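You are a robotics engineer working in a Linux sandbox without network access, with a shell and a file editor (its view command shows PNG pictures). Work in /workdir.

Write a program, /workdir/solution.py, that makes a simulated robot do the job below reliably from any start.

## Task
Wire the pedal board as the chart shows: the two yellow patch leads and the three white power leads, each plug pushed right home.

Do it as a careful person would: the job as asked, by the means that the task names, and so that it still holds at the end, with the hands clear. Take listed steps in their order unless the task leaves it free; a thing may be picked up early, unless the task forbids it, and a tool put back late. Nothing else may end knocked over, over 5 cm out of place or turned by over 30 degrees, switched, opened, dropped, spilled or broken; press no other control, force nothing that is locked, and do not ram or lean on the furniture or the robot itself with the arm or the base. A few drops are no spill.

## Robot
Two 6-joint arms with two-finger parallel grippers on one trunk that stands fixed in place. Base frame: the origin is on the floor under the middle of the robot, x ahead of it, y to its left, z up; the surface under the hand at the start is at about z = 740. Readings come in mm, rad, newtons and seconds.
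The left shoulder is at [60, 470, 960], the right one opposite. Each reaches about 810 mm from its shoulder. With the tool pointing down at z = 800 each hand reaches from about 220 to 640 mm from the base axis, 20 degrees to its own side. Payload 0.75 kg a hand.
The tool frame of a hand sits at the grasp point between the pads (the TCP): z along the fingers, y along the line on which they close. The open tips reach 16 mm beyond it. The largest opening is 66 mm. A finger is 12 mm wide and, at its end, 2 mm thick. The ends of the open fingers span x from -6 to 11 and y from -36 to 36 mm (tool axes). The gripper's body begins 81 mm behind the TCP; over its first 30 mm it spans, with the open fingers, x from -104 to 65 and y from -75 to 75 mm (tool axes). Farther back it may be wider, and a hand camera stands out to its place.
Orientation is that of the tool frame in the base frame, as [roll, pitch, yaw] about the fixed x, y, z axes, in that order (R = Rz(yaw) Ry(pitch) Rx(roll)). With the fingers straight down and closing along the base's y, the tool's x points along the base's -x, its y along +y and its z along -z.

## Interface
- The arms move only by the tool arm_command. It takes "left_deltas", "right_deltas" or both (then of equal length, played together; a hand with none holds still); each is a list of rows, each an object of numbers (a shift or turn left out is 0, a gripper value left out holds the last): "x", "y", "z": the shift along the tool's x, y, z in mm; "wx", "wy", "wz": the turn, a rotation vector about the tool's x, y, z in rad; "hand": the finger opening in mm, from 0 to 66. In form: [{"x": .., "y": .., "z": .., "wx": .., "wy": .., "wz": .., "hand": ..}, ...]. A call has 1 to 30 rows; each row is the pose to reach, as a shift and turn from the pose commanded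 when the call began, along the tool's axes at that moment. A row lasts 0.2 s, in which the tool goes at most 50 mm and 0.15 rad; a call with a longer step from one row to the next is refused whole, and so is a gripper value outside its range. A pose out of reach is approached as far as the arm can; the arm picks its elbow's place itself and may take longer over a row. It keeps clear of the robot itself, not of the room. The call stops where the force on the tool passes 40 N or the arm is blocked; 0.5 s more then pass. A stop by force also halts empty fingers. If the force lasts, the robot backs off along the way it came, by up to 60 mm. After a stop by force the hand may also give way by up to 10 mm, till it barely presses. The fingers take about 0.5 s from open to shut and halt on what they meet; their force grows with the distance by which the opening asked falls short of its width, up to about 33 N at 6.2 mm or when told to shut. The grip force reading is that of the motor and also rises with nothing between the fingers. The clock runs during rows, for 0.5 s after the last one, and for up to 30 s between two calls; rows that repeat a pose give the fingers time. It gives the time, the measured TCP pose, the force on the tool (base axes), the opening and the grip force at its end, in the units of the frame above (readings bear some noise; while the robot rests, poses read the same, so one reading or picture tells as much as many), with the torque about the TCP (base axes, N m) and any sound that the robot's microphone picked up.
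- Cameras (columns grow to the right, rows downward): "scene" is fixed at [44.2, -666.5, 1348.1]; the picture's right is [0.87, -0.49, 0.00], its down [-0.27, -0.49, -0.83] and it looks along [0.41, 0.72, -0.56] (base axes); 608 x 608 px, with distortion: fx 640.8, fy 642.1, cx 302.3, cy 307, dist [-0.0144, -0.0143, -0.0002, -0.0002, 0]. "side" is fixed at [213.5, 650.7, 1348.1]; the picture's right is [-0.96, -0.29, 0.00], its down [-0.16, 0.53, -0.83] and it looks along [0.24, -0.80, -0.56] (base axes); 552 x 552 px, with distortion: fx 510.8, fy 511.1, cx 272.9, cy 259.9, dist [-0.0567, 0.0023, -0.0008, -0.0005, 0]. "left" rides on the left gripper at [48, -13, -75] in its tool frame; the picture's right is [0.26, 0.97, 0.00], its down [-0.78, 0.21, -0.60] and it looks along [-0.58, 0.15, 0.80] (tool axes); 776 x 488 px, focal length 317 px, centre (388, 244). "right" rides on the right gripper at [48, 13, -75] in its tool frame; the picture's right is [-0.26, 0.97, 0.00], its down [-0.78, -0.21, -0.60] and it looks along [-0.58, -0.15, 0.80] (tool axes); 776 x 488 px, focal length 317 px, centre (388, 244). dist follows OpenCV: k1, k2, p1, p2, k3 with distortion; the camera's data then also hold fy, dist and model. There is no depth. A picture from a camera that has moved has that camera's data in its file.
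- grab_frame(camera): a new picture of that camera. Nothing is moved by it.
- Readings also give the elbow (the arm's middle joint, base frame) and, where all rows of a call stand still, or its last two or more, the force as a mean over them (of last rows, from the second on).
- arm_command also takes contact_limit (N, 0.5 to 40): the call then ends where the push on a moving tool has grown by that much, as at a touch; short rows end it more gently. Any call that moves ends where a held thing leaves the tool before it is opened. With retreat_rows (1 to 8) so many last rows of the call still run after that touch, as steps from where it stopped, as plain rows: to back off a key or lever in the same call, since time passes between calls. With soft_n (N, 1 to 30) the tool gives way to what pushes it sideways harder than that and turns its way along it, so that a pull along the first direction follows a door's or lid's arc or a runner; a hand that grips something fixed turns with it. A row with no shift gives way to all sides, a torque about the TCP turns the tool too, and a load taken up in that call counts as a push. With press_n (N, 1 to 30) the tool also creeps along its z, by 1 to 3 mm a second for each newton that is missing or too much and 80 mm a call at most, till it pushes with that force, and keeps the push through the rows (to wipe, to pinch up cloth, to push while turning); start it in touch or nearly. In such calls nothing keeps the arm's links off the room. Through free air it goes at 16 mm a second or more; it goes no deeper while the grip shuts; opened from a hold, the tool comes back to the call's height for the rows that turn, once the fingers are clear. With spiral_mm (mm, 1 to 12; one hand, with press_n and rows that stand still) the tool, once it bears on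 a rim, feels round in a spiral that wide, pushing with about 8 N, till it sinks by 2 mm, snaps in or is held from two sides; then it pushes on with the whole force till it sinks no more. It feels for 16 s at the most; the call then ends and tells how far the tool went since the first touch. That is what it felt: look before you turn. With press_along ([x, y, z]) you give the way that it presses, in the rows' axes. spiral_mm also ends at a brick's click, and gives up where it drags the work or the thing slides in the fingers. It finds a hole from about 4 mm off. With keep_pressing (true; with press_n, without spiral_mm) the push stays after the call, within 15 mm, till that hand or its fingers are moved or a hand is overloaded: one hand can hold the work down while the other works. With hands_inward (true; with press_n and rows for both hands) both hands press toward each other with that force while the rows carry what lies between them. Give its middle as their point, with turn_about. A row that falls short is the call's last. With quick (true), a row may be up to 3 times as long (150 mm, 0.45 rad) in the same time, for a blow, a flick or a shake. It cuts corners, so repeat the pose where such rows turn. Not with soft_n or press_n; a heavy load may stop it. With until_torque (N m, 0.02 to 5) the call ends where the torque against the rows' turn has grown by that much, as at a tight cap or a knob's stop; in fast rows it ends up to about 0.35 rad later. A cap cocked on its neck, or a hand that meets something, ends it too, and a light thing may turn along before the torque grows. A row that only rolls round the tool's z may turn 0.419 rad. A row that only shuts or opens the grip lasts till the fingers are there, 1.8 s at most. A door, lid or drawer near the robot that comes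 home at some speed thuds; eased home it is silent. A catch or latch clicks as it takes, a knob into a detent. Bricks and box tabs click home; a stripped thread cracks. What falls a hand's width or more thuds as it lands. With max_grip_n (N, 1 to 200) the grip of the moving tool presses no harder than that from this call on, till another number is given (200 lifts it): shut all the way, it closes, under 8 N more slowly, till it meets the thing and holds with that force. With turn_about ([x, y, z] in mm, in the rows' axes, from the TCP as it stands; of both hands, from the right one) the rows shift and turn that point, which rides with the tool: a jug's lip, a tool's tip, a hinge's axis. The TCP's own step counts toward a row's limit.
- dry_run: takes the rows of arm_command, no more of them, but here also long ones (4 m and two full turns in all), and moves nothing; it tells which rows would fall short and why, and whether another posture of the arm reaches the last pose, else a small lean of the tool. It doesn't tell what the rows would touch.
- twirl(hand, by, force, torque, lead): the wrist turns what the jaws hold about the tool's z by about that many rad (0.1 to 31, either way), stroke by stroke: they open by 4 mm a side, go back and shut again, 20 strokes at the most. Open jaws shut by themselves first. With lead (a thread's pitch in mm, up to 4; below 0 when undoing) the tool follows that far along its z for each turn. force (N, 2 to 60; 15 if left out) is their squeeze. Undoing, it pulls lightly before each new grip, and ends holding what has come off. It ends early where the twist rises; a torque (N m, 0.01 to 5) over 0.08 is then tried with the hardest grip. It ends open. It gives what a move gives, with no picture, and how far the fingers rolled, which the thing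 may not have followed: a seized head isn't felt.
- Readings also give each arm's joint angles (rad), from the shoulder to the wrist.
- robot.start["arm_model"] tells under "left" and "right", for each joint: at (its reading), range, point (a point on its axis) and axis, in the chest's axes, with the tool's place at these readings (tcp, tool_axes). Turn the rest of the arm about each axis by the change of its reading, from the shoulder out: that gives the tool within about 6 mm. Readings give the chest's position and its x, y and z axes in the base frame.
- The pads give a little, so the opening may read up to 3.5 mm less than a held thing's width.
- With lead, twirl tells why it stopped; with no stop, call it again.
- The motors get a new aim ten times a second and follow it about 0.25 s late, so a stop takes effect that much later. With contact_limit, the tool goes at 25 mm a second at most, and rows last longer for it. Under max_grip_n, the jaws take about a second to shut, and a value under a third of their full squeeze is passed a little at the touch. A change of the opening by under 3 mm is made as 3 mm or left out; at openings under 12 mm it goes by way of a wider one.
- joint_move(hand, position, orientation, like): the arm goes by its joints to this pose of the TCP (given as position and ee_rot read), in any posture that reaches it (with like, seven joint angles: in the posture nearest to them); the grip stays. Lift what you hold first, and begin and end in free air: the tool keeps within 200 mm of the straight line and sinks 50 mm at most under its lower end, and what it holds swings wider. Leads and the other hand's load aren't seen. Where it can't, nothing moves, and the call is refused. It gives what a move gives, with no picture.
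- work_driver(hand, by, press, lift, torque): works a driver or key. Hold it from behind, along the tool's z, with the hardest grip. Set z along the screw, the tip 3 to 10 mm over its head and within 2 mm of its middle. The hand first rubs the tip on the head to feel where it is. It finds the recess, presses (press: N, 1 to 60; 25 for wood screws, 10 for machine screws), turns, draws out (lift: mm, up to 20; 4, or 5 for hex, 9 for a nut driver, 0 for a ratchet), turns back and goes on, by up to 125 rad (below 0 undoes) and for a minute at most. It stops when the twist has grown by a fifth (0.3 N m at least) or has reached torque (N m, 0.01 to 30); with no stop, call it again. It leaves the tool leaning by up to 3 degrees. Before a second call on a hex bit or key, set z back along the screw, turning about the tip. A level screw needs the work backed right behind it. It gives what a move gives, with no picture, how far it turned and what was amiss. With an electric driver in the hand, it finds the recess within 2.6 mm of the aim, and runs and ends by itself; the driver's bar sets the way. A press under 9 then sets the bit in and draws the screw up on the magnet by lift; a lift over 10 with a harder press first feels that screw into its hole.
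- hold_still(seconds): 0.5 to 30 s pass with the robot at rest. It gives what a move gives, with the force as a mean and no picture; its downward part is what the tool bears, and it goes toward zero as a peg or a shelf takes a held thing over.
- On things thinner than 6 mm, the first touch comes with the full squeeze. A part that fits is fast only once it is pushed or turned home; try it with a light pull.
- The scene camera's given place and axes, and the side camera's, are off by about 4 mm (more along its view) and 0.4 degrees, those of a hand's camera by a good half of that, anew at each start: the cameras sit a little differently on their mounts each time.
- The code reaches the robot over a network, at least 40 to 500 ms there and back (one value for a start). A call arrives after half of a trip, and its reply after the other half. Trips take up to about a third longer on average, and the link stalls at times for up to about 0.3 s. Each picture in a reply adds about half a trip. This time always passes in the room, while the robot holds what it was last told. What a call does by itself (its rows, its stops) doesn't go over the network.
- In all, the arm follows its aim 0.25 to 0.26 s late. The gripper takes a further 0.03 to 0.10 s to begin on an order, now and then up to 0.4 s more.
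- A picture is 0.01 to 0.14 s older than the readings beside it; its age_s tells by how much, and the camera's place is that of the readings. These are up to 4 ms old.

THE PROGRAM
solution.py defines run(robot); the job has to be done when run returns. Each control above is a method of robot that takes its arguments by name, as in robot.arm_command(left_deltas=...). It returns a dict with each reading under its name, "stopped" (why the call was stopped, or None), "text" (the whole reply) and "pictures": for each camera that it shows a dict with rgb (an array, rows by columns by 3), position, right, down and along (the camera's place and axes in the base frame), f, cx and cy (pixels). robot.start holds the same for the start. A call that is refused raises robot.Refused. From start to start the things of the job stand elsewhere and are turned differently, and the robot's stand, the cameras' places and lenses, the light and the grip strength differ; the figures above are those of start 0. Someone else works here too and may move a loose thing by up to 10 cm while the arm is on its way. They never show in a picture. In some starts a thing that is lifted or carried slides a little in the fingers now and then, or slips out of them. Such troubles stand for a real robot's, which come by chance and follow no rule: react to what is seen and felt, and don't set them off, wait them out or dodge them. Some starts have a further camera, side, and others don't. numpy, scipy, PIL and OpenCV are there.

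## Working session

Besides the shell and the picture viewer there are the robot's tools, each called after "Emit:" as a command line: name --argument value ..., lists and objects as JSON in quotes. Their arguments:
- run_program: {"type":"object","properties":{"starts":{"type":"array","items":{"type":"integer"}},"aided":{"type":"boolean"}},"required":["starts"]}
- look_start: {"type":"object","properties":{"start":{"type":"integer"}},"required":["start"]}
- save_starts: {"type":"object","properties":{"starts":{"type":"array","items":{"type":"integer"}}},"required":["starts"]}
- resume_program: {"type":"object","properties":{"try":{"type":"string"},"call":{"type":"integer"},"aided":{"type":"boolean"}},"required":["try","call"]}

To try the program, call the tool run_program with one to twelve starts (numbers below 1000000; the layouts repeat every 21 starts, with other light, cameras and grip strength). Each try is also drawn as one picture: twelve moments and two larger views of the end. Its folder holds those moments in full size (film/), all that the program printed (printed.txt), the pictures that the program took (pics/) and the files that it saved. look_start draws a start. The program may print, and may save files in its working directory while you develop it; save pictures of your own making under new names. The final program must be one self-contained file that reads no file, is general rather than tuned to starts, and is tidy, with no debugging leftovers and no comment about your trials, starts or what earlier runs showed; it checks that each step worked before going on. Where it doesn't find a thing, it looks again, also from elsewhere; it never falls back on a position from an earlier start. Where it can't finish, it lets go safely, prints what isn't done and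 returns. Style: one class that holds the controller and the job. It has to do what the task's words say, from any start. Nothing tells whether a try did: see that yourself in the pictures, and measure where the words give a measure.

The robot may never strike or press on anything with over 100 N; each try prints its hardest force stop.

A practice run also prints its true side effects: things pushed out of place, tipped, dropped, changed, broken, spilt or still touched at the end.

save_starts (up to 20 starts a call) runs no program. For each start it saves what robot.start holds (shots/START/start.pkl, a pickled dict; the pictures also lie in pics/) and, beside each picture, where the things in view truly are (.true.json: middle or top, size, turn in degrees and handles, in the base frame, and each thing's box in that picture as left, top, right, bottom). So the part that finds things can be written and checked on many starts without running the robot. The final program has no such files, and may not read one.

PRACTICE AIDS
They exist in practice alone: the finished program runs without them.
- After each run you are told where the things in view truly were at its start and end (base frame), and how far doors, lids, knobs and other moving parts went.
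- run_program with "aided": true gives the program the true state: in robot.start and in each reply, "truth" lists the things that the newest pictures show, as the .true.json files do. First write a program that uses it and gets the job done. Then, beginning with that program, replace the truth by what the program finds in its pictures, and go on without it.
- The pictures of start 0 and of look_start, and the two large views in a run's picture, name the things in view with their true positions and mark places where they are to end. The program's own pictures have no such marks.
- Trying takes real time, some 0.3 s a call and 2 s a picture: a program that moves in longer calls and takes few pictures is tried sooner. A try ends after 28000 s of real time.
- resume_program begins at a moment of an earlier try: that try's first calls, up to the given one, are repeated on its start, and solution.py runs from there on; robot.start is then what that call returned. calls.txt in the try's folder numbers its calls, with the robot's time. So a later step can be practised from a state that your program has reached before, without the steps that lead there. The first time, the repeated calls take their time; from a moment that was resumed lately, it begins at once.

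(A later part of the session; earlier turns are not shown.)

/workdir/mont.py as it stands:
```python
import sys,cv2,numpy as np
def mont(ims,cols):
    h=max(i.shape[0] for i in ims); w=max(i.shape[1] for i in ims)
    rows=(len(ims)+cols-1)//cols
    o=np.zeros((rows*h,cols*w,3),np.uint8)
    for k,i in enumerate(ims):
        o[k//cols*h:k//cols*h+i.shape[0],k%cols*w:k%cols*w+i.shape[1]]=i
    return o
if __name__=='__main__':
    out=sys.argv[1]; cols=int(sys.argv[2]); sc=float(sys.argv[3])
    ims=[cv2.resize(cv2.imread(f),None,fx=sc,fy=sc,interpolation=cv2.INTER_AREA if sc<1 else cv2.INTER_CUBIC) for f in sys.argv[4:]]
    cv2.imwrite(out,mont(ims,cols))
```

Emit:
run_program --starts '[0]' --aided true

```text
start 0: the program ran to its end; ended at 40 s after 47 calls; force stops 0; side effects: none; picture: runs/003_start0/film.png
truly, at the start (base frame, mm): yellow patch lead middle [341.0, 82.0, 743.0]; yellow patch plug middle [450.0, 112.0, 747.0], turned 93.0 degrees; yellow patch plug middle [453.0, 64.0, 747.0], turned 93.0 degrees; yellow patch lead middle [357.0, -93.0, 743.0]; yellow patch plug middle [469.0, -107.0, 747.0], turned 70.0 degrees; yellow patch plug middle [453.0, -152.0, 747.0], turned 70.0 degrees; white power lead middle [346.0, 178.0, 742.0]; white power plug middle [456.0, 205.0, 745.0], turned 92.0 degrees; white power plug middle [457.0, 157.0, 745.0], turned 92.0 degrees; white power lead middle [342.0, 14.0, 742.0]; white power plug middle [455.0, 22.0, 745.0], turned 82.0 degrees; white power plug middle [448.0, -25.0, 745.0], turned 82.0 degrees; white power lead middle [311.0, -277.0, 742.0]; white power plug middle [418.0, -241.0, 745.0], turned 96.0 degrees; white power plug middle [423.0, -289.0, 745.0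], turned 96.0 degrees; red-tipped pole piece middle [380.0, 355.0, 754.0], turned -90.0 degrees
truly, at the end (base frame, mm): yellow patch lead middle [341.0, 82.0, 743.0]; yellow patch plug middle [450.0, 112.0, 747.0], turned 93.0 degrees; yellow patch plug middle [453.0, 64.0, 747.0], turned 93.0 degrees; yellow patch lead middle [357.0, -93.0, 743.0]; yellow patch plug middle [469.0, -107.0, 747.0], turned 70.0 degrees; yellow patch plug middle [453.0, -152.0, 747.0], turned 70.0 degrees; white power lead middle [346.0, 178.0, 742.0]; white power plug middle [456.0, 205.0, 745.0], turned 92.0 degrees; white power plug middle [457.0, 157.0, 745.0], turned 92.0 degrees; white power lead middle [342.0, 14.0, 742.0]; white power plug middle [455.0, 22.0, 745.0], turned 82.0 degrees; white power plug middle [448.0, -25.0, 745.0], turned 82.0 degrees; white power lead middle [311.0, -277.0, 742.0]; white power plug middle [418.0, -241.0, 745.0], turned 96.0 degrees; white power plug middle [423.0, -289.0, 745.0], turned 96.0 degrees; red-tipped pole piece middle [380.0, 355.0, 754.0], turned -90.0 degrees
[] 0.75 10.9
grab 0.98 ['stopped', 'text', 'taken', 'truth', 'pictures']
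left err [-0.3  8.1 -1.5] [ 0.09 -0.11  0.09] [-5.2, 4.4, 1.0] None [] 1.04 12.4
left err [-0.1  7.8 -1. ] [ 0.09 -0.11  0.09] [-4.1, 5.1, 0.3] None [] 0.61 13.2
grab 0.79 ['stopped', 'text', 'taken', 'truth', 'pictures']
left err [-0.8  7.2 -5. ] [-0.03 -0.11  0.09] [2.5, -1.8, -0.2] None [] 0.96 14.8
left err [-0.7  4.6  1.5] [-0.21 -0.29  0.09] [-4.0, 4.5, 0.8] None [] 0.52 15.7
grab 0.78 ['stopped', 'text', 'taken', 'truth', 'pictures']
left err [ -2.4  -3.4 -11. ] [0.32 0.23 0.21] [5.0, -5.0, -0.7] None [] 1.48 17.5
left err [-1.9  2.2 -3.1] [ 0.38  0.69 -0.32] [2.5, -1.7, -1.8] None [] 0.93 18.4
grab 0.76 ['stopped', 'text', 'taken', 'truth', 'pictures']
left err [0.1 1.9 1.3] [-0.02  0.11 -0.21] [0.8, -2.1, -0.7] None [] 1.24 20.2
left err [-0.4  1.4  1.6] [ 0.09 -0.11  0.32] [2.5, -2.7, 0.4] None [] 0.67 21.1
grab 0.83 ['stopped', 'text', 'taken', 'truth', 'pictures']
left err [-0.1 -1.9  1.4] [-1.01 -0.92  0.2 ] [3.0, -1.1, 1.4] None [] 1.75 23.9
right err [-1.9 -1.5  0.5] [-0.09  0.11 -0.21] [-3.4, -3.6, -1.2] None [] 0.97 25.2
right err [0.  1.  0.3] [ 0.09 -0.11 -0.09] [-4.4, -3.7, -2.1] None [] 0.55 26.1
grab 1.1 ['stopped', 'text', 'taken', 'truth', 'pictures']
right err [2.7 2.7 4.9] [ 0.32 -0.4   0.44] [0.2, 0.3, 1.6] None [] 1.01 27.9
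right err [ 0.   0.3 -3. ] [-0.09  0.06  0.21] [1.0, 1.5, 1.5] None [] 0.48 28.8
grab 0.77 ['stopped', 'text', 'taken', 'truth', 'pictures']
right err [-2.8 -3.3  0.4] [-0.09  0.52 -0.32] [-3.6, -3.4, 0.9] None [] 1.07 30.5
right err [ 2.6  1.1 -0.1] [ 0.09 -0.29 -0.32] [-4.7, -4.2, 1.3] None [] 1.12 31.3
grab 0.82 ['stopped', 'text', 'taken', 'truth', 'pictures']
right err [ 1.   1.  -0.9] [0.09 0.   0.21] [-5.6, -3.7, 0.5] None [] 0.84 32.5
right err [ 0.2  0.5 -2.4] [-0.02  0.11  0.09] [1.9, 1.7, 0.0] None [] 0.75 33.5
grab 0.75 ['stopped', 'text', 'taken', 'truth', 'pictures']
right err [-0.6 -1.8 -6.7] [-0.61  1.09 -0.03] [4.9, 3.4, -2.5] None [] 1.4 35.6
right err [-0.2 -1.1 -1. ] [ 0.09  0.11 -0.15] [5.4, 3.5, -1.9] None [] 1.16 36.4
grab 0.76 ['stopped', 'text', 'taken', 'truth', 'pictures']
right err [-1.6  2.6 -1.9] [ 0.32 -0.29 -0.02] [4.4, 2.2, -0.5] None [] 0.97 38.4
right err [-2.8  1.1 -1.6] [ 0.09 -0.   -0.03] [2.4, 1.5, -0.9] None [] 0.81 39.3
grab 0.82 ['stopped', 'text', 'taken', 'truth', 'pictures']
grab 0.93 ['stopped', 'text', 'taken', 'truth', 'pictures']
grab 1.22 ['stopped', 'text', 'taken', 'truth', 'pictures']
```

```bash
cd /workdir; ls runs/003_start0 runs/003_start0/pics; head -60 runs/003_start0/printed.txt | cut -c1-600; head -5 runs/003_start0/calls.txt | cut -c1-300
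cat > v1.py <<'E'
import pickle,cv2,sys
from mont import mont
L=pickle.load(open('runs/003_start0/log.pkl','rb'))
ims=[cv2.cvtColor(p['rgb'],cv2.COLOR_RGB2BGR)[::-1,::-1] for r,h,p in L if h in('left','right')]
cv2.imwrite('tmp/a.png',mont(ims[:8],2))
cv2.imwrite('tmp/b.png',mont(ims[8:],2))
E
python3 v1.py
```

```text
runs/003_start0:
calls.txt
film
film.png
log.pkl
pics
printed.txt
solution.py

runs/003_start0/pics:
000_left.json
000_left.png
000_right.json
000_right.png
000_scene.json
000_scene.png
000_side.json
000_side.png
002_left.json
002_left.png
005_left.json
005_left.png
009_left.json
009_left.png
012_left.json
012_left.png
016_left.json
016_left.png
019_left.json
019_left.png
022_left.json
022_left.png
026_left.json
026_left.png
029_left.json
029_left.png
034_right.json
034_right.png
037_right.json
037_right.png
041_right.json
041_right.png
044_right.json
044_right.png
048_right.json
048_right.png
051_right.json
051_right.png
052_scene.json
052_scene.png
053_side.json
053_side.png
/workdir/runs/003_start0 3.13.15 (main, Aug  5 2026, 12:25:43) [GCC 15.3.0] ['Refused', 'start']
left err [ 0.2 -1.9  6. ] [-0.32 -0.12  0.21] [0.8, -0.9, 1.6] None [] 0.93 1.7
t: 1.7
left_position: [380.2, 128.1, 956.0]
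left_ee_rot: [-3.136, 0.002, -3.138]
left_contact_force: [0.8, -0.9, 1.6]
left_moment: [0.1, 0.05, 0.01]
left_grip_width: 66.0
left_grasp_force: 0.0
left_joint angles: [0.817, 0.405, 0.0, 1.356, 0.003, 1.375, 0.819]
left_elbow: [177.8, 343.9, 1212.0]
right_position: [326.1, -134.8, 1049.8]
right_ee_rot: [-3.131, -0.011, -3.135]
right_contact_force: [0.0, -1.4, -0.7]
right_moment: [0.05, -0.1, 0.0]
right_grip_width: 66.0
right_grasp_force: 0.0
right_joint angles: [0.899, 0.248, 0.0, 1.278, 0.002, 1.632, 0.892]
right_elbow: [142.0, -367.0, 1236.0]
left joints allow a turn about the tool's z of: [3.84, -2.094]
chest position: [-0.0, 0.0, 959.9]
chest axes: [[1.0, 0.0, 0.0], [0.0, 1.0, 0.0], [0.0, 0.0, 1.0]]
['stopped', 'text', 't', 'left_position', 'left_ee_rot', 'left_contact_force', 'left_moment', 'left_grip_width', 'left_grasp_force', 'left_joint angles', 'left_elbow', 'right_position', 'right_ee_rot', 'right_contact_force', 'right_moment', 'right_grip_width', 'right_grasp_force', 'right_joint angles', 'right_elbow', "left joints allow a turn about the tool's z of", 'chest position', 'chest axes', 'truth', 'pictures']
grab 0.87 ['stopped', 'text', 'taken', 'truth', 'pictures']
taken
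left err [ 0.5 -2.   0.9] [-0.32 -0.12  0.21] [0.7, -0.4, 2.0] None [] 1.46 3.4
left err [-1.1 -0.2 -2.5] [-0.09  0.11 -0.38] [0.9, -1.5, 0.7] None [] 0.84 4.2
grab 0.89 ['stopped', 'text', 'taken', 'truth', 'pictures']
left err [-3.7  3.3 -2.6] [0.38 0.63 0.09] [-4.1, 2.1, 1.0] None [] 0.93 5.7
left err [ 0.9  0.4 -0.5] [ 0.02 -0.11 -0.03] [-3.5, 2.1, 1.2] None [] 1.09 6.5
grab 0.83 ['stopped', 'text', 'taken', 'truth', 'pictures']
left err [ 1.  -1.3  1.6] [ 0.02 -0.17  0.09] [-4.0, 3.7, 0.5] None [] 1.21 7.8
left err [ 2.  -1.7  1.3] [ 0.02 -0.29 -0.03] [0.0, 0.2, 1.2] None [] 0.87 8.6
grab 0.82 ['stopped', 'text', 'taken', 'truth', 'pictures']
left err [-0.2  4.2 -1.6] [ 0.09  0.29 -0.21] [-5.0, 5.1, 0.9] None [] 1.36 10.1
left err [0.5 0.2 0.1] [-0.02 -0.17 -0.09] [-5.7, 4.9, 0.7] None [] 0.75 10.9
grab 0.98 ['stopped', 'text', 'taken', 'truth', 'pictures']
left err [-0.3  8.1 -1.5] [ 0.09 -0.11  0.09] [-5.2, 4.4, 1.0] None [] 1.04 12.4
left err [-0.1  7.8 -1. ] [ 0.09 -0.11  0.09] [-4.1, 5.1, 0.3] None [] 0.61 13.2
grab 0.79 ['stopped', 'text', 'taken', 'truth', 'pictures']
left err [-0.8  7.2 -5. ] [-0.03 -0.11  0.09] [2.5, -1.8, -0.2] None [] 0.96 14.8
left err [-0.7  4.6  1.5] [-0.21 -0.29  0.09] [-4.0, 4.5, 0.8] None [] 0.52 15.7
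grab 0.78 ['stopped', 'text', 'taken', 'truth', 'pictures']
left err [ -2.4  -3.4 -11. ] [0.32 0.23 0.21] [5.0, -5.0, -0.7] None [] 1.48 17.5
left err [-1.9  2.2 -3.1] [ 0.38  0.69 -0.32] [2.5, -1.7, -1.8] None [] 0.93 18.4
grab 0.76 ['stopped', 'text', 'taken', 'truth', 'pictures']
left err [0.1 1.9 1.3] [-0.02  0.11 -0.21] [0.8, -2.1, -0.7] None [] 1.24 20.2
left err [-0.4  1.4  1.6] [ 0.09 -0.11  0.32] [2.5, -2.7, 0.4] None [] 0.67 21.1
grab 0.83 ['stopped', 'text', 'taken', 'truth', 'pictures']
left err [-0.1 -1.9  1.4] [-1.01 -0.92  0.2 ] [3.0, -1.1, 1.4] None [] 1.75 23.9
right err [-1.9 -1.5  0.5] [-0.09  0.11 -0.21] [-3.4, -3.6, -1.2] None [] 0.97 25.2
right err [0.  1.  0.3] [ 0.09 -0.11 -0.09] [-4.4, -3.7, -2.1] None [] 0.55 26.1
grab 1.1 ['stopped', 'text', 'taken', 'truth', 'pictures']
right err [2.7 2.7 4.9] [ 0.32 -0.4   0.44] [0.2, 0.3, 1.6] None [] 1.01 27.9
right err [ 0.   0.3 -3. ] [-0.09  0.06  0.21] [1.0, 1.5, 1.5] None [] 0.48 28.8
grab 0.77 ['stopped', 'text', 'taken', 'truth', 'pictures']
right err [-2.8 -3.3  0.4] [-0.09  0.52 -0.32] [-3.6, -3.4, 0.9] None [] 1.07 30.5
right err [ 2.6  1.1 -0.1] [ 0.09 -0.29 -0.32] [-4.7, -4.2, 1.3] None [] 1.12 31.3
grab 0.82 ['stopped', 'text', 'taken', 'truth', 'pictures']
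right err [ 1.   1.  -0.9] [0.09 0.   0.21] [-5.6, -3.7, 0.5] None [] 0.84 32.5
1 1.7 s arm_command
2 1.8 s grab_frame
3 3.4 s arm_command
4 4.2 s arm_command
5 4.3 s grab_frame
```

View /workdir/tmp/a.png

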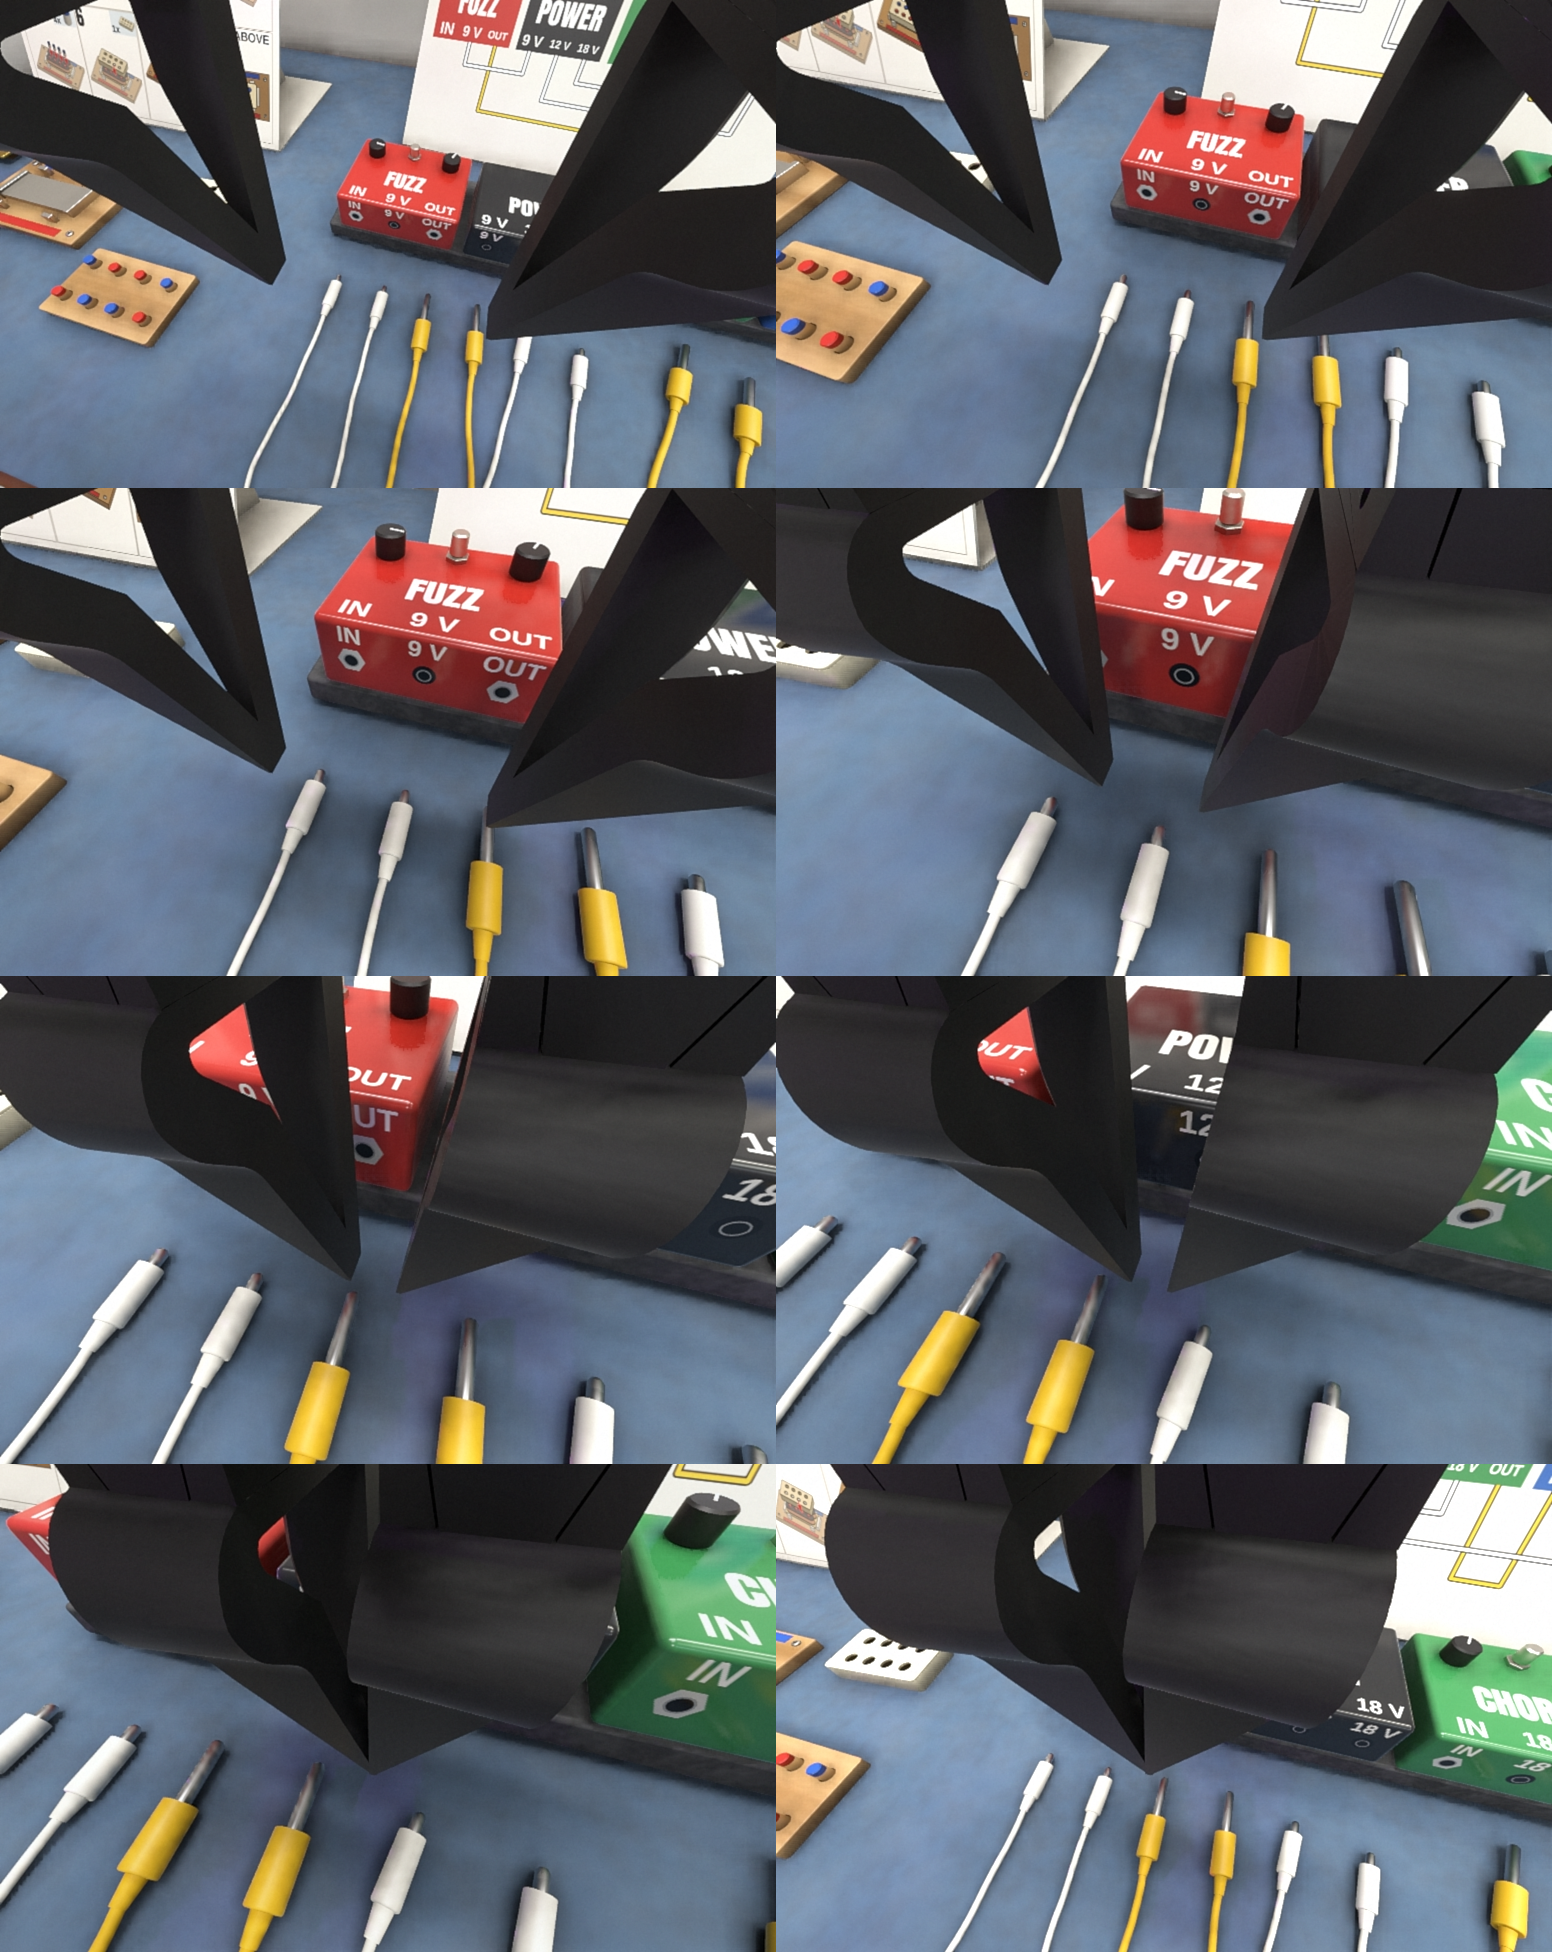

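```bash
cd /workdir; cat > kin.py <<'E'
import numpy as np, pickle
from scipy.spatial.transform import Rotation as Rot
d=pickle.load(open('/workdir/shots/0/start.pkl','rb'))
M=d['arm_model']
def fk(h,q,M=M):
    m=M[h]; R=np.eye(3); t=np.zeros(3); pts=[];axs=[]
    for i in range(7):
        a=np.array(m['axis'][i]); p=np.array(m['point'][i])
        pts.append(R@p+t); axs.append(R@a)
        if np.linalg.norm(a)<.5: continue
        Ri=Rot.from_rotvec(a/np.linalg.norm(a)*(q[i]-m['at'][i])).as_matrix()
        t=R@(p-Ri@p)+t; R=R@Ri
    return R@np.array(m['tcp'])+t+[0,0,960], R@np.array(m['tool_axes']).T, np.array(pts)+[0,0,960], np.array(axs)
if __name__=='__main__':
    for h in M:
        p,R,pts,axs=fk(h,np.zeros(7)); print(h,p.round(1),'\n',R.round(3),'\n',pts.round(1),'\n',axs.round(3))
    for r,h,p in pickle.load(open('runs/003_start0/log.pkl','rb')):
        if h in M:
            P,R,_,_=fk(h,r[h+'_joint angles']); R0=Rot.from_euler('xyz',r[h+'_ee_rot']).as_matrix()
            C=np.array([p['right'],p['down'],p['along']]).T
            print(h,(P-r[h+'_position']).round(1),np.degrees(Rot.from_matrix(R@R0.T).as_rotvec()).round(2),r[h+'_joint angles'],r[h+'_grip_width'],(R0.T@(p['position']-r[h+'_position'])).round(1),(R0.T@C)[:,2].round(4))
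E
python3 kin.py
cat > solution.py <<'E'
import numpy as np, pickle, time, os, sys
from scipy.spatial.transform import Rotation as Rot
def pose(r,h):
    return np.array(r[h+'_position'],float), Rot.from_euler('xyz',r[h+'_ee_rot']).as_matrix()
DOWN=np.diag([-1.,1,-1])
def ori(tilt,yaw=0,roll=0):
    return Rot.from_euler('ZXY',[yaw,roll,-tilt],degrees=True).as_matrix()@DOWN
def run(robot):
    st={'r':robot.start}
    cmd={h:pose(robot.start,h) for h in('left','right')}
    log=[]
    def go(h,p,R,hand=None,step=25):
        p0,R0=cmd[h]
        d=R0.T@(np.array(p)-p0); w=Rot.from_matrix(R0.T@R).as_rotvec()
        n=int(max(np.linalg.norm(d)/step,np.linalg.norm(w)/0.1,1)+0.999)
        rows=[dict(zip(['x','y','z','wx','wy','wz'],map(float,np.r_[d,w]*min(1,(i+1)/n)))) for i in range(n+2)]
        if hand is not None:
            for r in rows: r['hand']=hand
        r=robot.arm_command(**{h+'_deltas':rows}); st['r']=r
        cmd[h]=(np.array(p,float),R)
        p1,R1=pose(r,h)
        print(h,p,'err',np.round(p1-p,1),np.round(np.degrees(Rot.from_matrix(R1@R.T).as_rotvec()),2),r[h+'_contact_force'],r['stopped'],r[h+'_joint angles'],[l for l in r['text'].split('\n') if ':' not in l or 'short' in l])
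        return r
    def shot(h):
        g=robot.grab_frame(camera=h)
        log.append(({k:v for k,v in st['r'].items() if k!='pictures'},h,g['pictures'][h],g['truth']))
        return g
    for h,s in (('left',1),('right',-1)):
        o='right' if h=='left' else 'left'
        go(o,[330,-s*400,1000],DOWN,66)
        c=-33
        for p,a in [([420,150,980],(40,0,0)),([430,60,950],(45,0,0)),([440,0,900],(45,-10,0)),([480,200,860],(40,0,0)),([480,130,850],(40,0,0)),([480,65,850],(40,0,0)),([470,30,850],(45,0,-10)),([480,200,830],(55,0,0)),([480,65,830],(55,0,0)),([470,240,900],(30,-30,0)),([450,120,900],(30,20,0)),([420,150,980],(40,0,0))]:
            go(h,[p[0],s*p[1]+c*(p[1]>100 or s<0),p[2]],ori(a[0],s*a[1],s*a[2]),66); shot(h)
        go(h,[480,s*140,830],ori(40),11); shot(h)
        go(h,[480,s*140,800],ori(40),11); shot(h)
        go(h,[400,s*200,950],ori(40),11); shot(h)
    shot('scene'); shot('side')
    pickle.dump(log,open('log.pkl','wb'))
E
```

```text
left [ 119.6  470.  1759.8] 
 [[ 1.     0.001 -0.001]
 [-0.001  1.     0.   ]
 [ 0.001 -0.     1.   ]] 
 [[  60.   470.   912. ]
 [  60.   470.   960. ]
 [  60.   470.   960. ]
 [ 119.6  470.  1260. ]
 [ 119.6  470.  1460. ]
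 [ 119.6  470.  1560. ]
 [ 119.6  470.  1664.8]] 
 [[ 0.  0. -1.]
 [-0.  1.  0.]
 [ 0.  0.  0.]
 [-0.  1. -0.]
 [-0. -0. -1.]
 [-0.  1. -0.]
 [ 0. -0. -1.]]
right [ 119.6 -470.  1759.7] 
 [[ 1.    -0.001 -0.001]
 [ 0.001  1.    -0.   ]
 [ 0.001  0.     1.   ]] 
 [[  60.  -470.   911.9]
 [  60.  -470.   960. ]
 [  60.  -470.   960. ]
 [ 119.6 -470.  1260. ]
 [ 119.6 -469.9 1460. ]
 [ 119.6 -470.  1560. ]
 [ 119.7 -470.  1664.7]] 
 [[ 0.  0.  1.]
 [-0.  1.  0.]
 [ 0.  0.  0.]
 [-0.  1.  0.]
 [ 0.  0.  1.]
 [-0.  1.  0.]
 [ 0. -0.  1.]]
left [ 0.2 -0.2 -0.2] [-0.03 -0.03 -0.01] [0.817, 0.405, 0.0, 1.356, 0.003, 1.375, 0.819] 66.0 [ 47.4 -13.2 -75. ] [-0.5766  0.1533  0.8025]
left [ 0.  -0.2  0.1] [ 0.02  0.   -0.03] [0.712, 0.508, 0.0, 1.459, 0.003, 1.176, 0.703] 66.0 [ 47.8 -13.3 -74.8] [-0.5755  0.1548  0.803 ]
left [-0.2  0.1 -0.2] [-0.01  0.08  0.08] [0.67, 0.653, 0.0, 1.377, 0.0, 1.112, 0.67] 66.0 [ 47.5 -13.4 -75.6] [-0.5762  0.1536  0.8028]
left [-0.1  0.1  0.3] [-0.06  0.01  0.14] [0.637, 0.78, 0.0, 1.239, -0.002, 1.119, 0.639] 30.0 [ 47.7 -13.4 -75.5] [-0.5764  0.1531  0.8027]
left [ 0.2  0.2 -0.5] [0.   0.1  0.02] [0.721, 0.922, 0.0, 0.969, 0.0, 1.25, 0.719] 14.0 [ 47.6 -13.5 -75.6] [-0.5765  0.1535  0.8026]
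left [-0.5  0.1 -0.7] [ 0.09  0.08 -0.05] [0.801, 1.229, 0.0, 0.363, -0.002, 1.552, 0.801] 11.1 [ 47.6 -13.  -75.6] [-0.5756  0.1543  0.803 ]
left [ 0.1 -0.1 -0.2] [ 0.01 -0.11  0.01] [0.805, 1.243, 0.0, 0.325, -0.002, 1.567, 0.806] 0.0 [ 47.5 -13.3 -75.4] [-0.5774  0.1538  0.8018]
left [0.2 0.2 0. ] [ 0.03 -0.06 -0.  ] [0.77, 0.684, 0.0, 1.082, 0.003, 1.389, 0.763] 0.0 [ 47.7 -13.3 -75.4] [-0.5768  0.1534  0.8024]
left [ 0.2  0.  -0.2] [ 0.   -0.01  0.01] [0.857, 0.466, 0.0, 1.105, -0.002, 1.571, 0.862] 0.0 [ 47.3 -13.3 -75.3] [-0.5765  0.1538  0.8025]
right [ 0.  -0.1  0.1] [-0.02  0.01 -0.06] [0.817, 0.384, 0.0, 1.239, 0.0, 1.517, 0.819] 0.0 [ 47.8  11.7 -75.8] [-0.5766 -0.1527  0.8026]
right [-0.1 -0.3 -0.4] [-0.04  0.04  0.04] [0.757, 0.555, 0.0, 1.311, 0.0, 1.279, 0.752] 0.0 [ 48.   11.5 -75.7] [-0.5764 -0.152   0.8029]
right [ 0.4 -0.3 -0.5] [-0.03  0.02 -0.03] [0.757, 0.796, 0.0, 1.108, -0.002, 1.234, 0.763] 66.0 [ 47.4  12.1 -75.8] [-0.5764 -0.1511  0.8031]
right [-0.2  0.6 -0.2] [ 0.05 -0.03  0.06] [0.723, 0.929, 0.0, 0.963, 0.002, 1.251, 0.719] 40.0 [ 47.9  11.6 -75.9] [-0.577  -0.152   0.8025]
right [-0.2  0.3 -0.5] [-0.03  0.03  0.13] [0.517, 0.66, 0.0, 1.482, 0.003, 1.002, 0.515] 14.0 [ 47.7  11.4 -75.8] [-0.5764 -0.1515  0.803 ]
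right [-0.2  0.4  0.4] [ 0.02 -0.02  0.06] [0.557, 0.422, 0.0, 1.527, 0.002, 1.192, 0.555] 0.0 [ 47.9  10.4 -76.1] [-0.5744 -0.1499  0.8048]
```

Emit:
run_program --starts '[21]' --aided true

```text
start 21: the program ran to its end; ended at 79 s after 64 calls; force stops 0; side effects: none; picture: runs/004_start21/film.png
truly, at the start (base frame, mm): yellow patch lead middle [341.0, 82.0, 743.0]; yellow patch plug middle [450.0, 112.0, 747.0], turned 93.0 degrees; yellow patch plug middle [453.0, 64.0, 747.0], turned 93.0 degrees; yellow patch lead middle [357.0, -93.0, 743.0]; yellow patch plug middle [469.0, -107.0, 747.0], turned 70.0 degrees; yellow patch plug middle [453.0, -152.0, 747.0], turned 70.0 degrees; white power lead middle [346.0, 177.0, 742.0]; white power plug middle [456.0, 205.0, 745.0], turned 92.0 degrees; white power plug middle [457.0, 157.0, 745.0], turned 92.0 degrees; white power lead middle [342.0, 14.0, 742.0]; white power plug middle [455.0, 22.0, 745.0], turned 82.0 degrees; white power plug middle [448.0, -25.0, 745.0], turned 82.0 degrees; white power lead middle [311.0, -277.0, 742.0]; white power plug middle [418.0, -241.0, 745.0], turned 96.0 degrees; white power plug middle [423.0, -289.0, 745.0], turned 96.0 degrees; pedal board middle [581.0, -33.0, 782.0], turned -90.0 degrees
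truly, at the end (base frame, mm): yellow patch lead middle [341.0, 82.0, 743.0]; yellow patch plug middle [450.0, 112.0, 747.0], turned 93.0 degrees; yellow patch plug middle [453.0, 64.0, 747.0], turned 93.0 degrees; yellow patch lead middle [357.0, -93.0, 743.0]; yellow patch plug middle [469.0, -107.0, 747.0], turned 70.0 degrees; yellow patch plug middle [453.0, -152.0, 747.0], turned 70.0 degrees; white power lead middle [346.0, 177.0, 742.0]; white power plug middle [456.0, 205.0, 745.0], turned 92.0 degrees; white power plug middle [457.0, 157.0, 745.0], turned 92.0 degrees; white power lead middle [342.0, 14.0, 742.0]; white power plug middle [455.0, 22.0, 745.0], turned 82.0 degrees; white power plug middle [448.0, -25.0, 745.0], turned 82.0 degrees; white power lead middle [311.0, -277.0, 742.0]; white power plug middle [418.0, -241.0, 745.0], turned 96.0 degrees; white power plug middle [423.0, -289.0, 745.0], turned 96.0 degrees; blue-tipped pole piece middle [380.0, 385.0, 754.0], turned -90.0 degrees
truly, parts that move: brown flat box left front ear turns from 90 (shut) to 0 (open) degrees: -0 at the start, -0 to -0 on the way, -0 at the end
.846, 0.569, 0.0, 1.709, -0.998, 0.602, 1.625] []
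left [480, 140, 800] err [ 0.3 -1.4  4.4] [-0.55  0.01  0.03] [-1.1, 0.8, 1.1] None [0.846, 0.634, 0.0, 1.709, -1.089, 0.567, 1.733] []
left [400, 200, 950] err [ 1.7 -0.6 -3.2] [-0.25  0.29  0.17] [2.4, -3.5, -0.9] None [0.901, 0.091, 0.0, 2.014, -0.826, 0.745, 1.447] []
left [330, 400, 1000] err [-2.3  0.9 -4.8] [-0.49  0.63  0.04] [0.6, 0.3, -1.6] None [0.246, -0.241, 0.0, 2.049, 0.01, 1.34, 0.243] []
right [420, -183, 980] err [-2.  -2.4 -0.8] [-0.07  0.18 -0.02] [-2.8, -2.7, -0.2] None [0.892, 0.106, 0.0, 1.873, -0.74, 0.833, 1.312] []
right [430, -93, 950] err [-1.1 -1.1  0.8] [ 0.07  0.48 -0.2 ] [-2.6, -4.0, 0.3] None [1.025, 0.38, 0.0, 1.613, -0.873, 0.897, 1.506] []
right [440, -33, 900] err [-0.2 -2.7  0.1] [ 0.05  0.09 -0.62] [-2.5, -4.8, 2.3] None [1.042, 0.565, 0.0, 1.491, -0.916, 0.752, 1.464] []
right [480, -233, 860] err [-1.   0.9 -6.6] [-0.07  0.7   0.03] [2.8, 2.4, -2.5] None [0.682, 0.368, 0.0, 1.981, -1.094, 0.468, 1.607] []
right [480, -163, 850] err [-1.  -0.6  1.5] [0.38 0.12 0.11] [-3.0, -2.4, 0.9] None [0.808, 0.483, 0.0, 1.787, -0.993, 0.579, 1.585] []
right [480, -98, 850] err [-1.5 -0.4  1.9] [0.29 0.12 0.27] [-3.4, -3.6, 0.5] None [0.906, 0.611, 0.0, 1.546, -0.876, 0.71, 1.51] []
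right [470, -63, 850] err [1.1 1.1 4.7] [ 0.47  0.23 -0.32] [-0.4, 0.0, 1.3] None [0.956, 0.628, 0.0, 1.56, -1.072, 0.611, 1.845] []
right [480, -233, 830] err [-0.6  1.2 -7.2] [0.01 0.97 0.22] [1.8, 2.7, -2.7] None [0.745, 0.492, 0.0, 2.101, -1.925, 0.621, 2.492] []
right [480, -98, 830] err [-1.2  0.2  1.8] [0.42 0.17 0.33] [-2.2, -2.9, 1.5] None [0.967, 0.679, 0.0, 1.662, -1.442, 0.74, 2.093] []
right [470, -273, 900] err [-0.1  2.2 -5.8] [0.15 0.59 0.02] [3.5, 1.5, -3.1] None [0.429, 0.188, 0.0, 2.009, 0.129, 0.435, -0.197] []
right [450, -153, 900] err [-1.  -1.   1.8] [0.01 0.09 0.07] [-4.2, -3.7, 0.5] None [0.869, 0.459, 0.0, 1.55, -0.579, 1.018, 1.497] []
right [420, -183, 980] err [ 1.5  0.8 -5.6] [-0.38  0.81 -0.75] [3.8, 3.8, 0.0] None [0.89, 0.133, 0.0, 1.85, -0.733, 0.841, 1.312] []
right [480, -140, 830] err [-2.2 -0.4  0.7] [-0.03  0.29  0.  ] [-2.7, -2.4, 0.7] None [0.848, 0.571, 0.0, 1.712, -1.0, 0.606, 1.627] []
right [480, -140, 800] err [-1.3  0.4  1.7] [ 0.07  0.18 -0.03] [-2.6, -2.7, 1.8] None [0.848, 0.637, 0.0, 1.712, -1.089, 0.571, 1.733] []
right [400, -200, 950] err [ 2.3  1.9 -4.5] [ 0.07  0.29 -0.03] [3.1, 3.0, -1.2] None [0.902, 0.098, 0.0, 2.009, -0.827, 0.747, 1.447] []
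```

```bash
cd /workdir; cat > v1.py <<'E'
import pickle,cv2,sys
from mont import mont
L=pickle.load(open('runs/004_start21/log.pkl','rb'))
ims=[cv2.cvtColor(l[2]['rgb'],cv2.COLOR_RGB2BGR)[::-1,::-1] for l in L if l[1] in('left','right')]
cv2.imwrite('tmp/a.png',mont([ims[i] for i in (0,2,3,5,7,12,13,28)],2))
E
python3 v1.py
```

```text
(no output)
```

View /workdir/tmp/a.png

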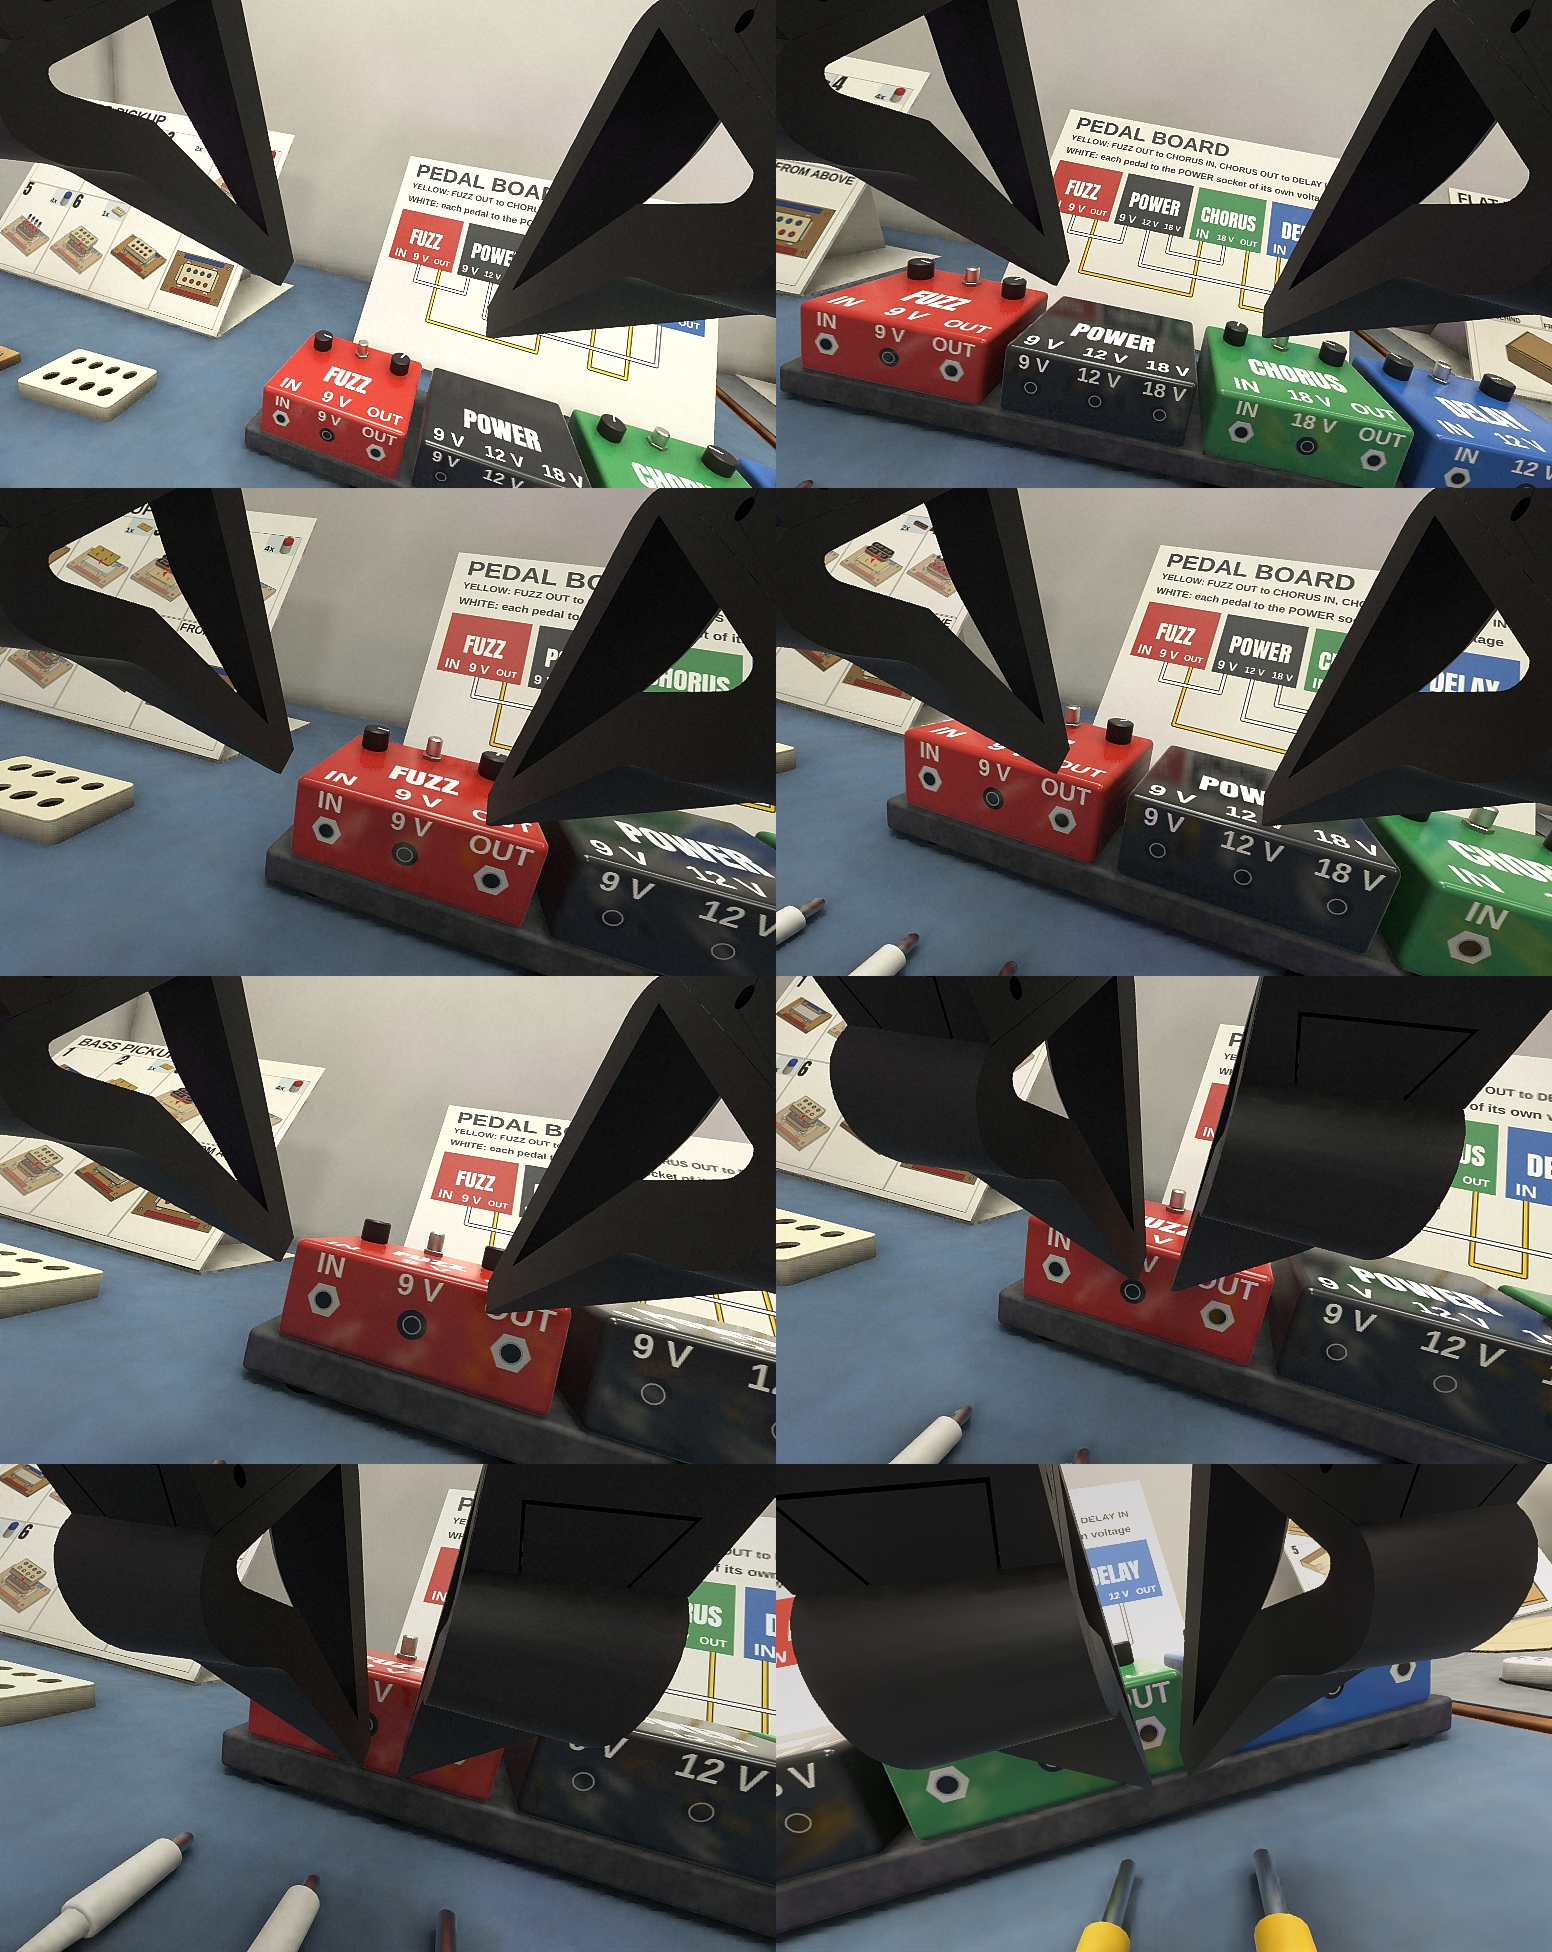

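```bash
cd /workdir; cat > c1.py <<'E'
import pickle,cv2,sys,numpy as np
L=pickle.load(open('runs/004_start21/log.pkl','rb'))
def im(i): return cv2.cvtColor(L[i][2]['rgb'],cv2.COLOR_RGB2BGR)[::-1,::-1]
a=cv2.resize(im(5)[200:488,90:520],None,fx=4,fy=4,interpolation=cv2.INTER_CUBIC)
for x in range(100,520,20): cv2.putText(a,str(x),(int((x-90+.5)*4)-12,12),0,.4,(0,255,255)); cv2.line(a,(int((x-90+.5)*4),14),(int((x-90+.5)*4),24),(0,255,255))
for y in range(220,488,20): cv2.putText(a,str(y),(0,int((y-200+.5)*4)+4),0,.4,(0,255,255)); cv2.line(a,(28,int((y-200+.5)*4)),(38,int((y-200+.5)*4)),(0,255,255))
cv2.imwrite('tmp/a.png',a)
E
python3 c1.py
```

```text
(no output)
```

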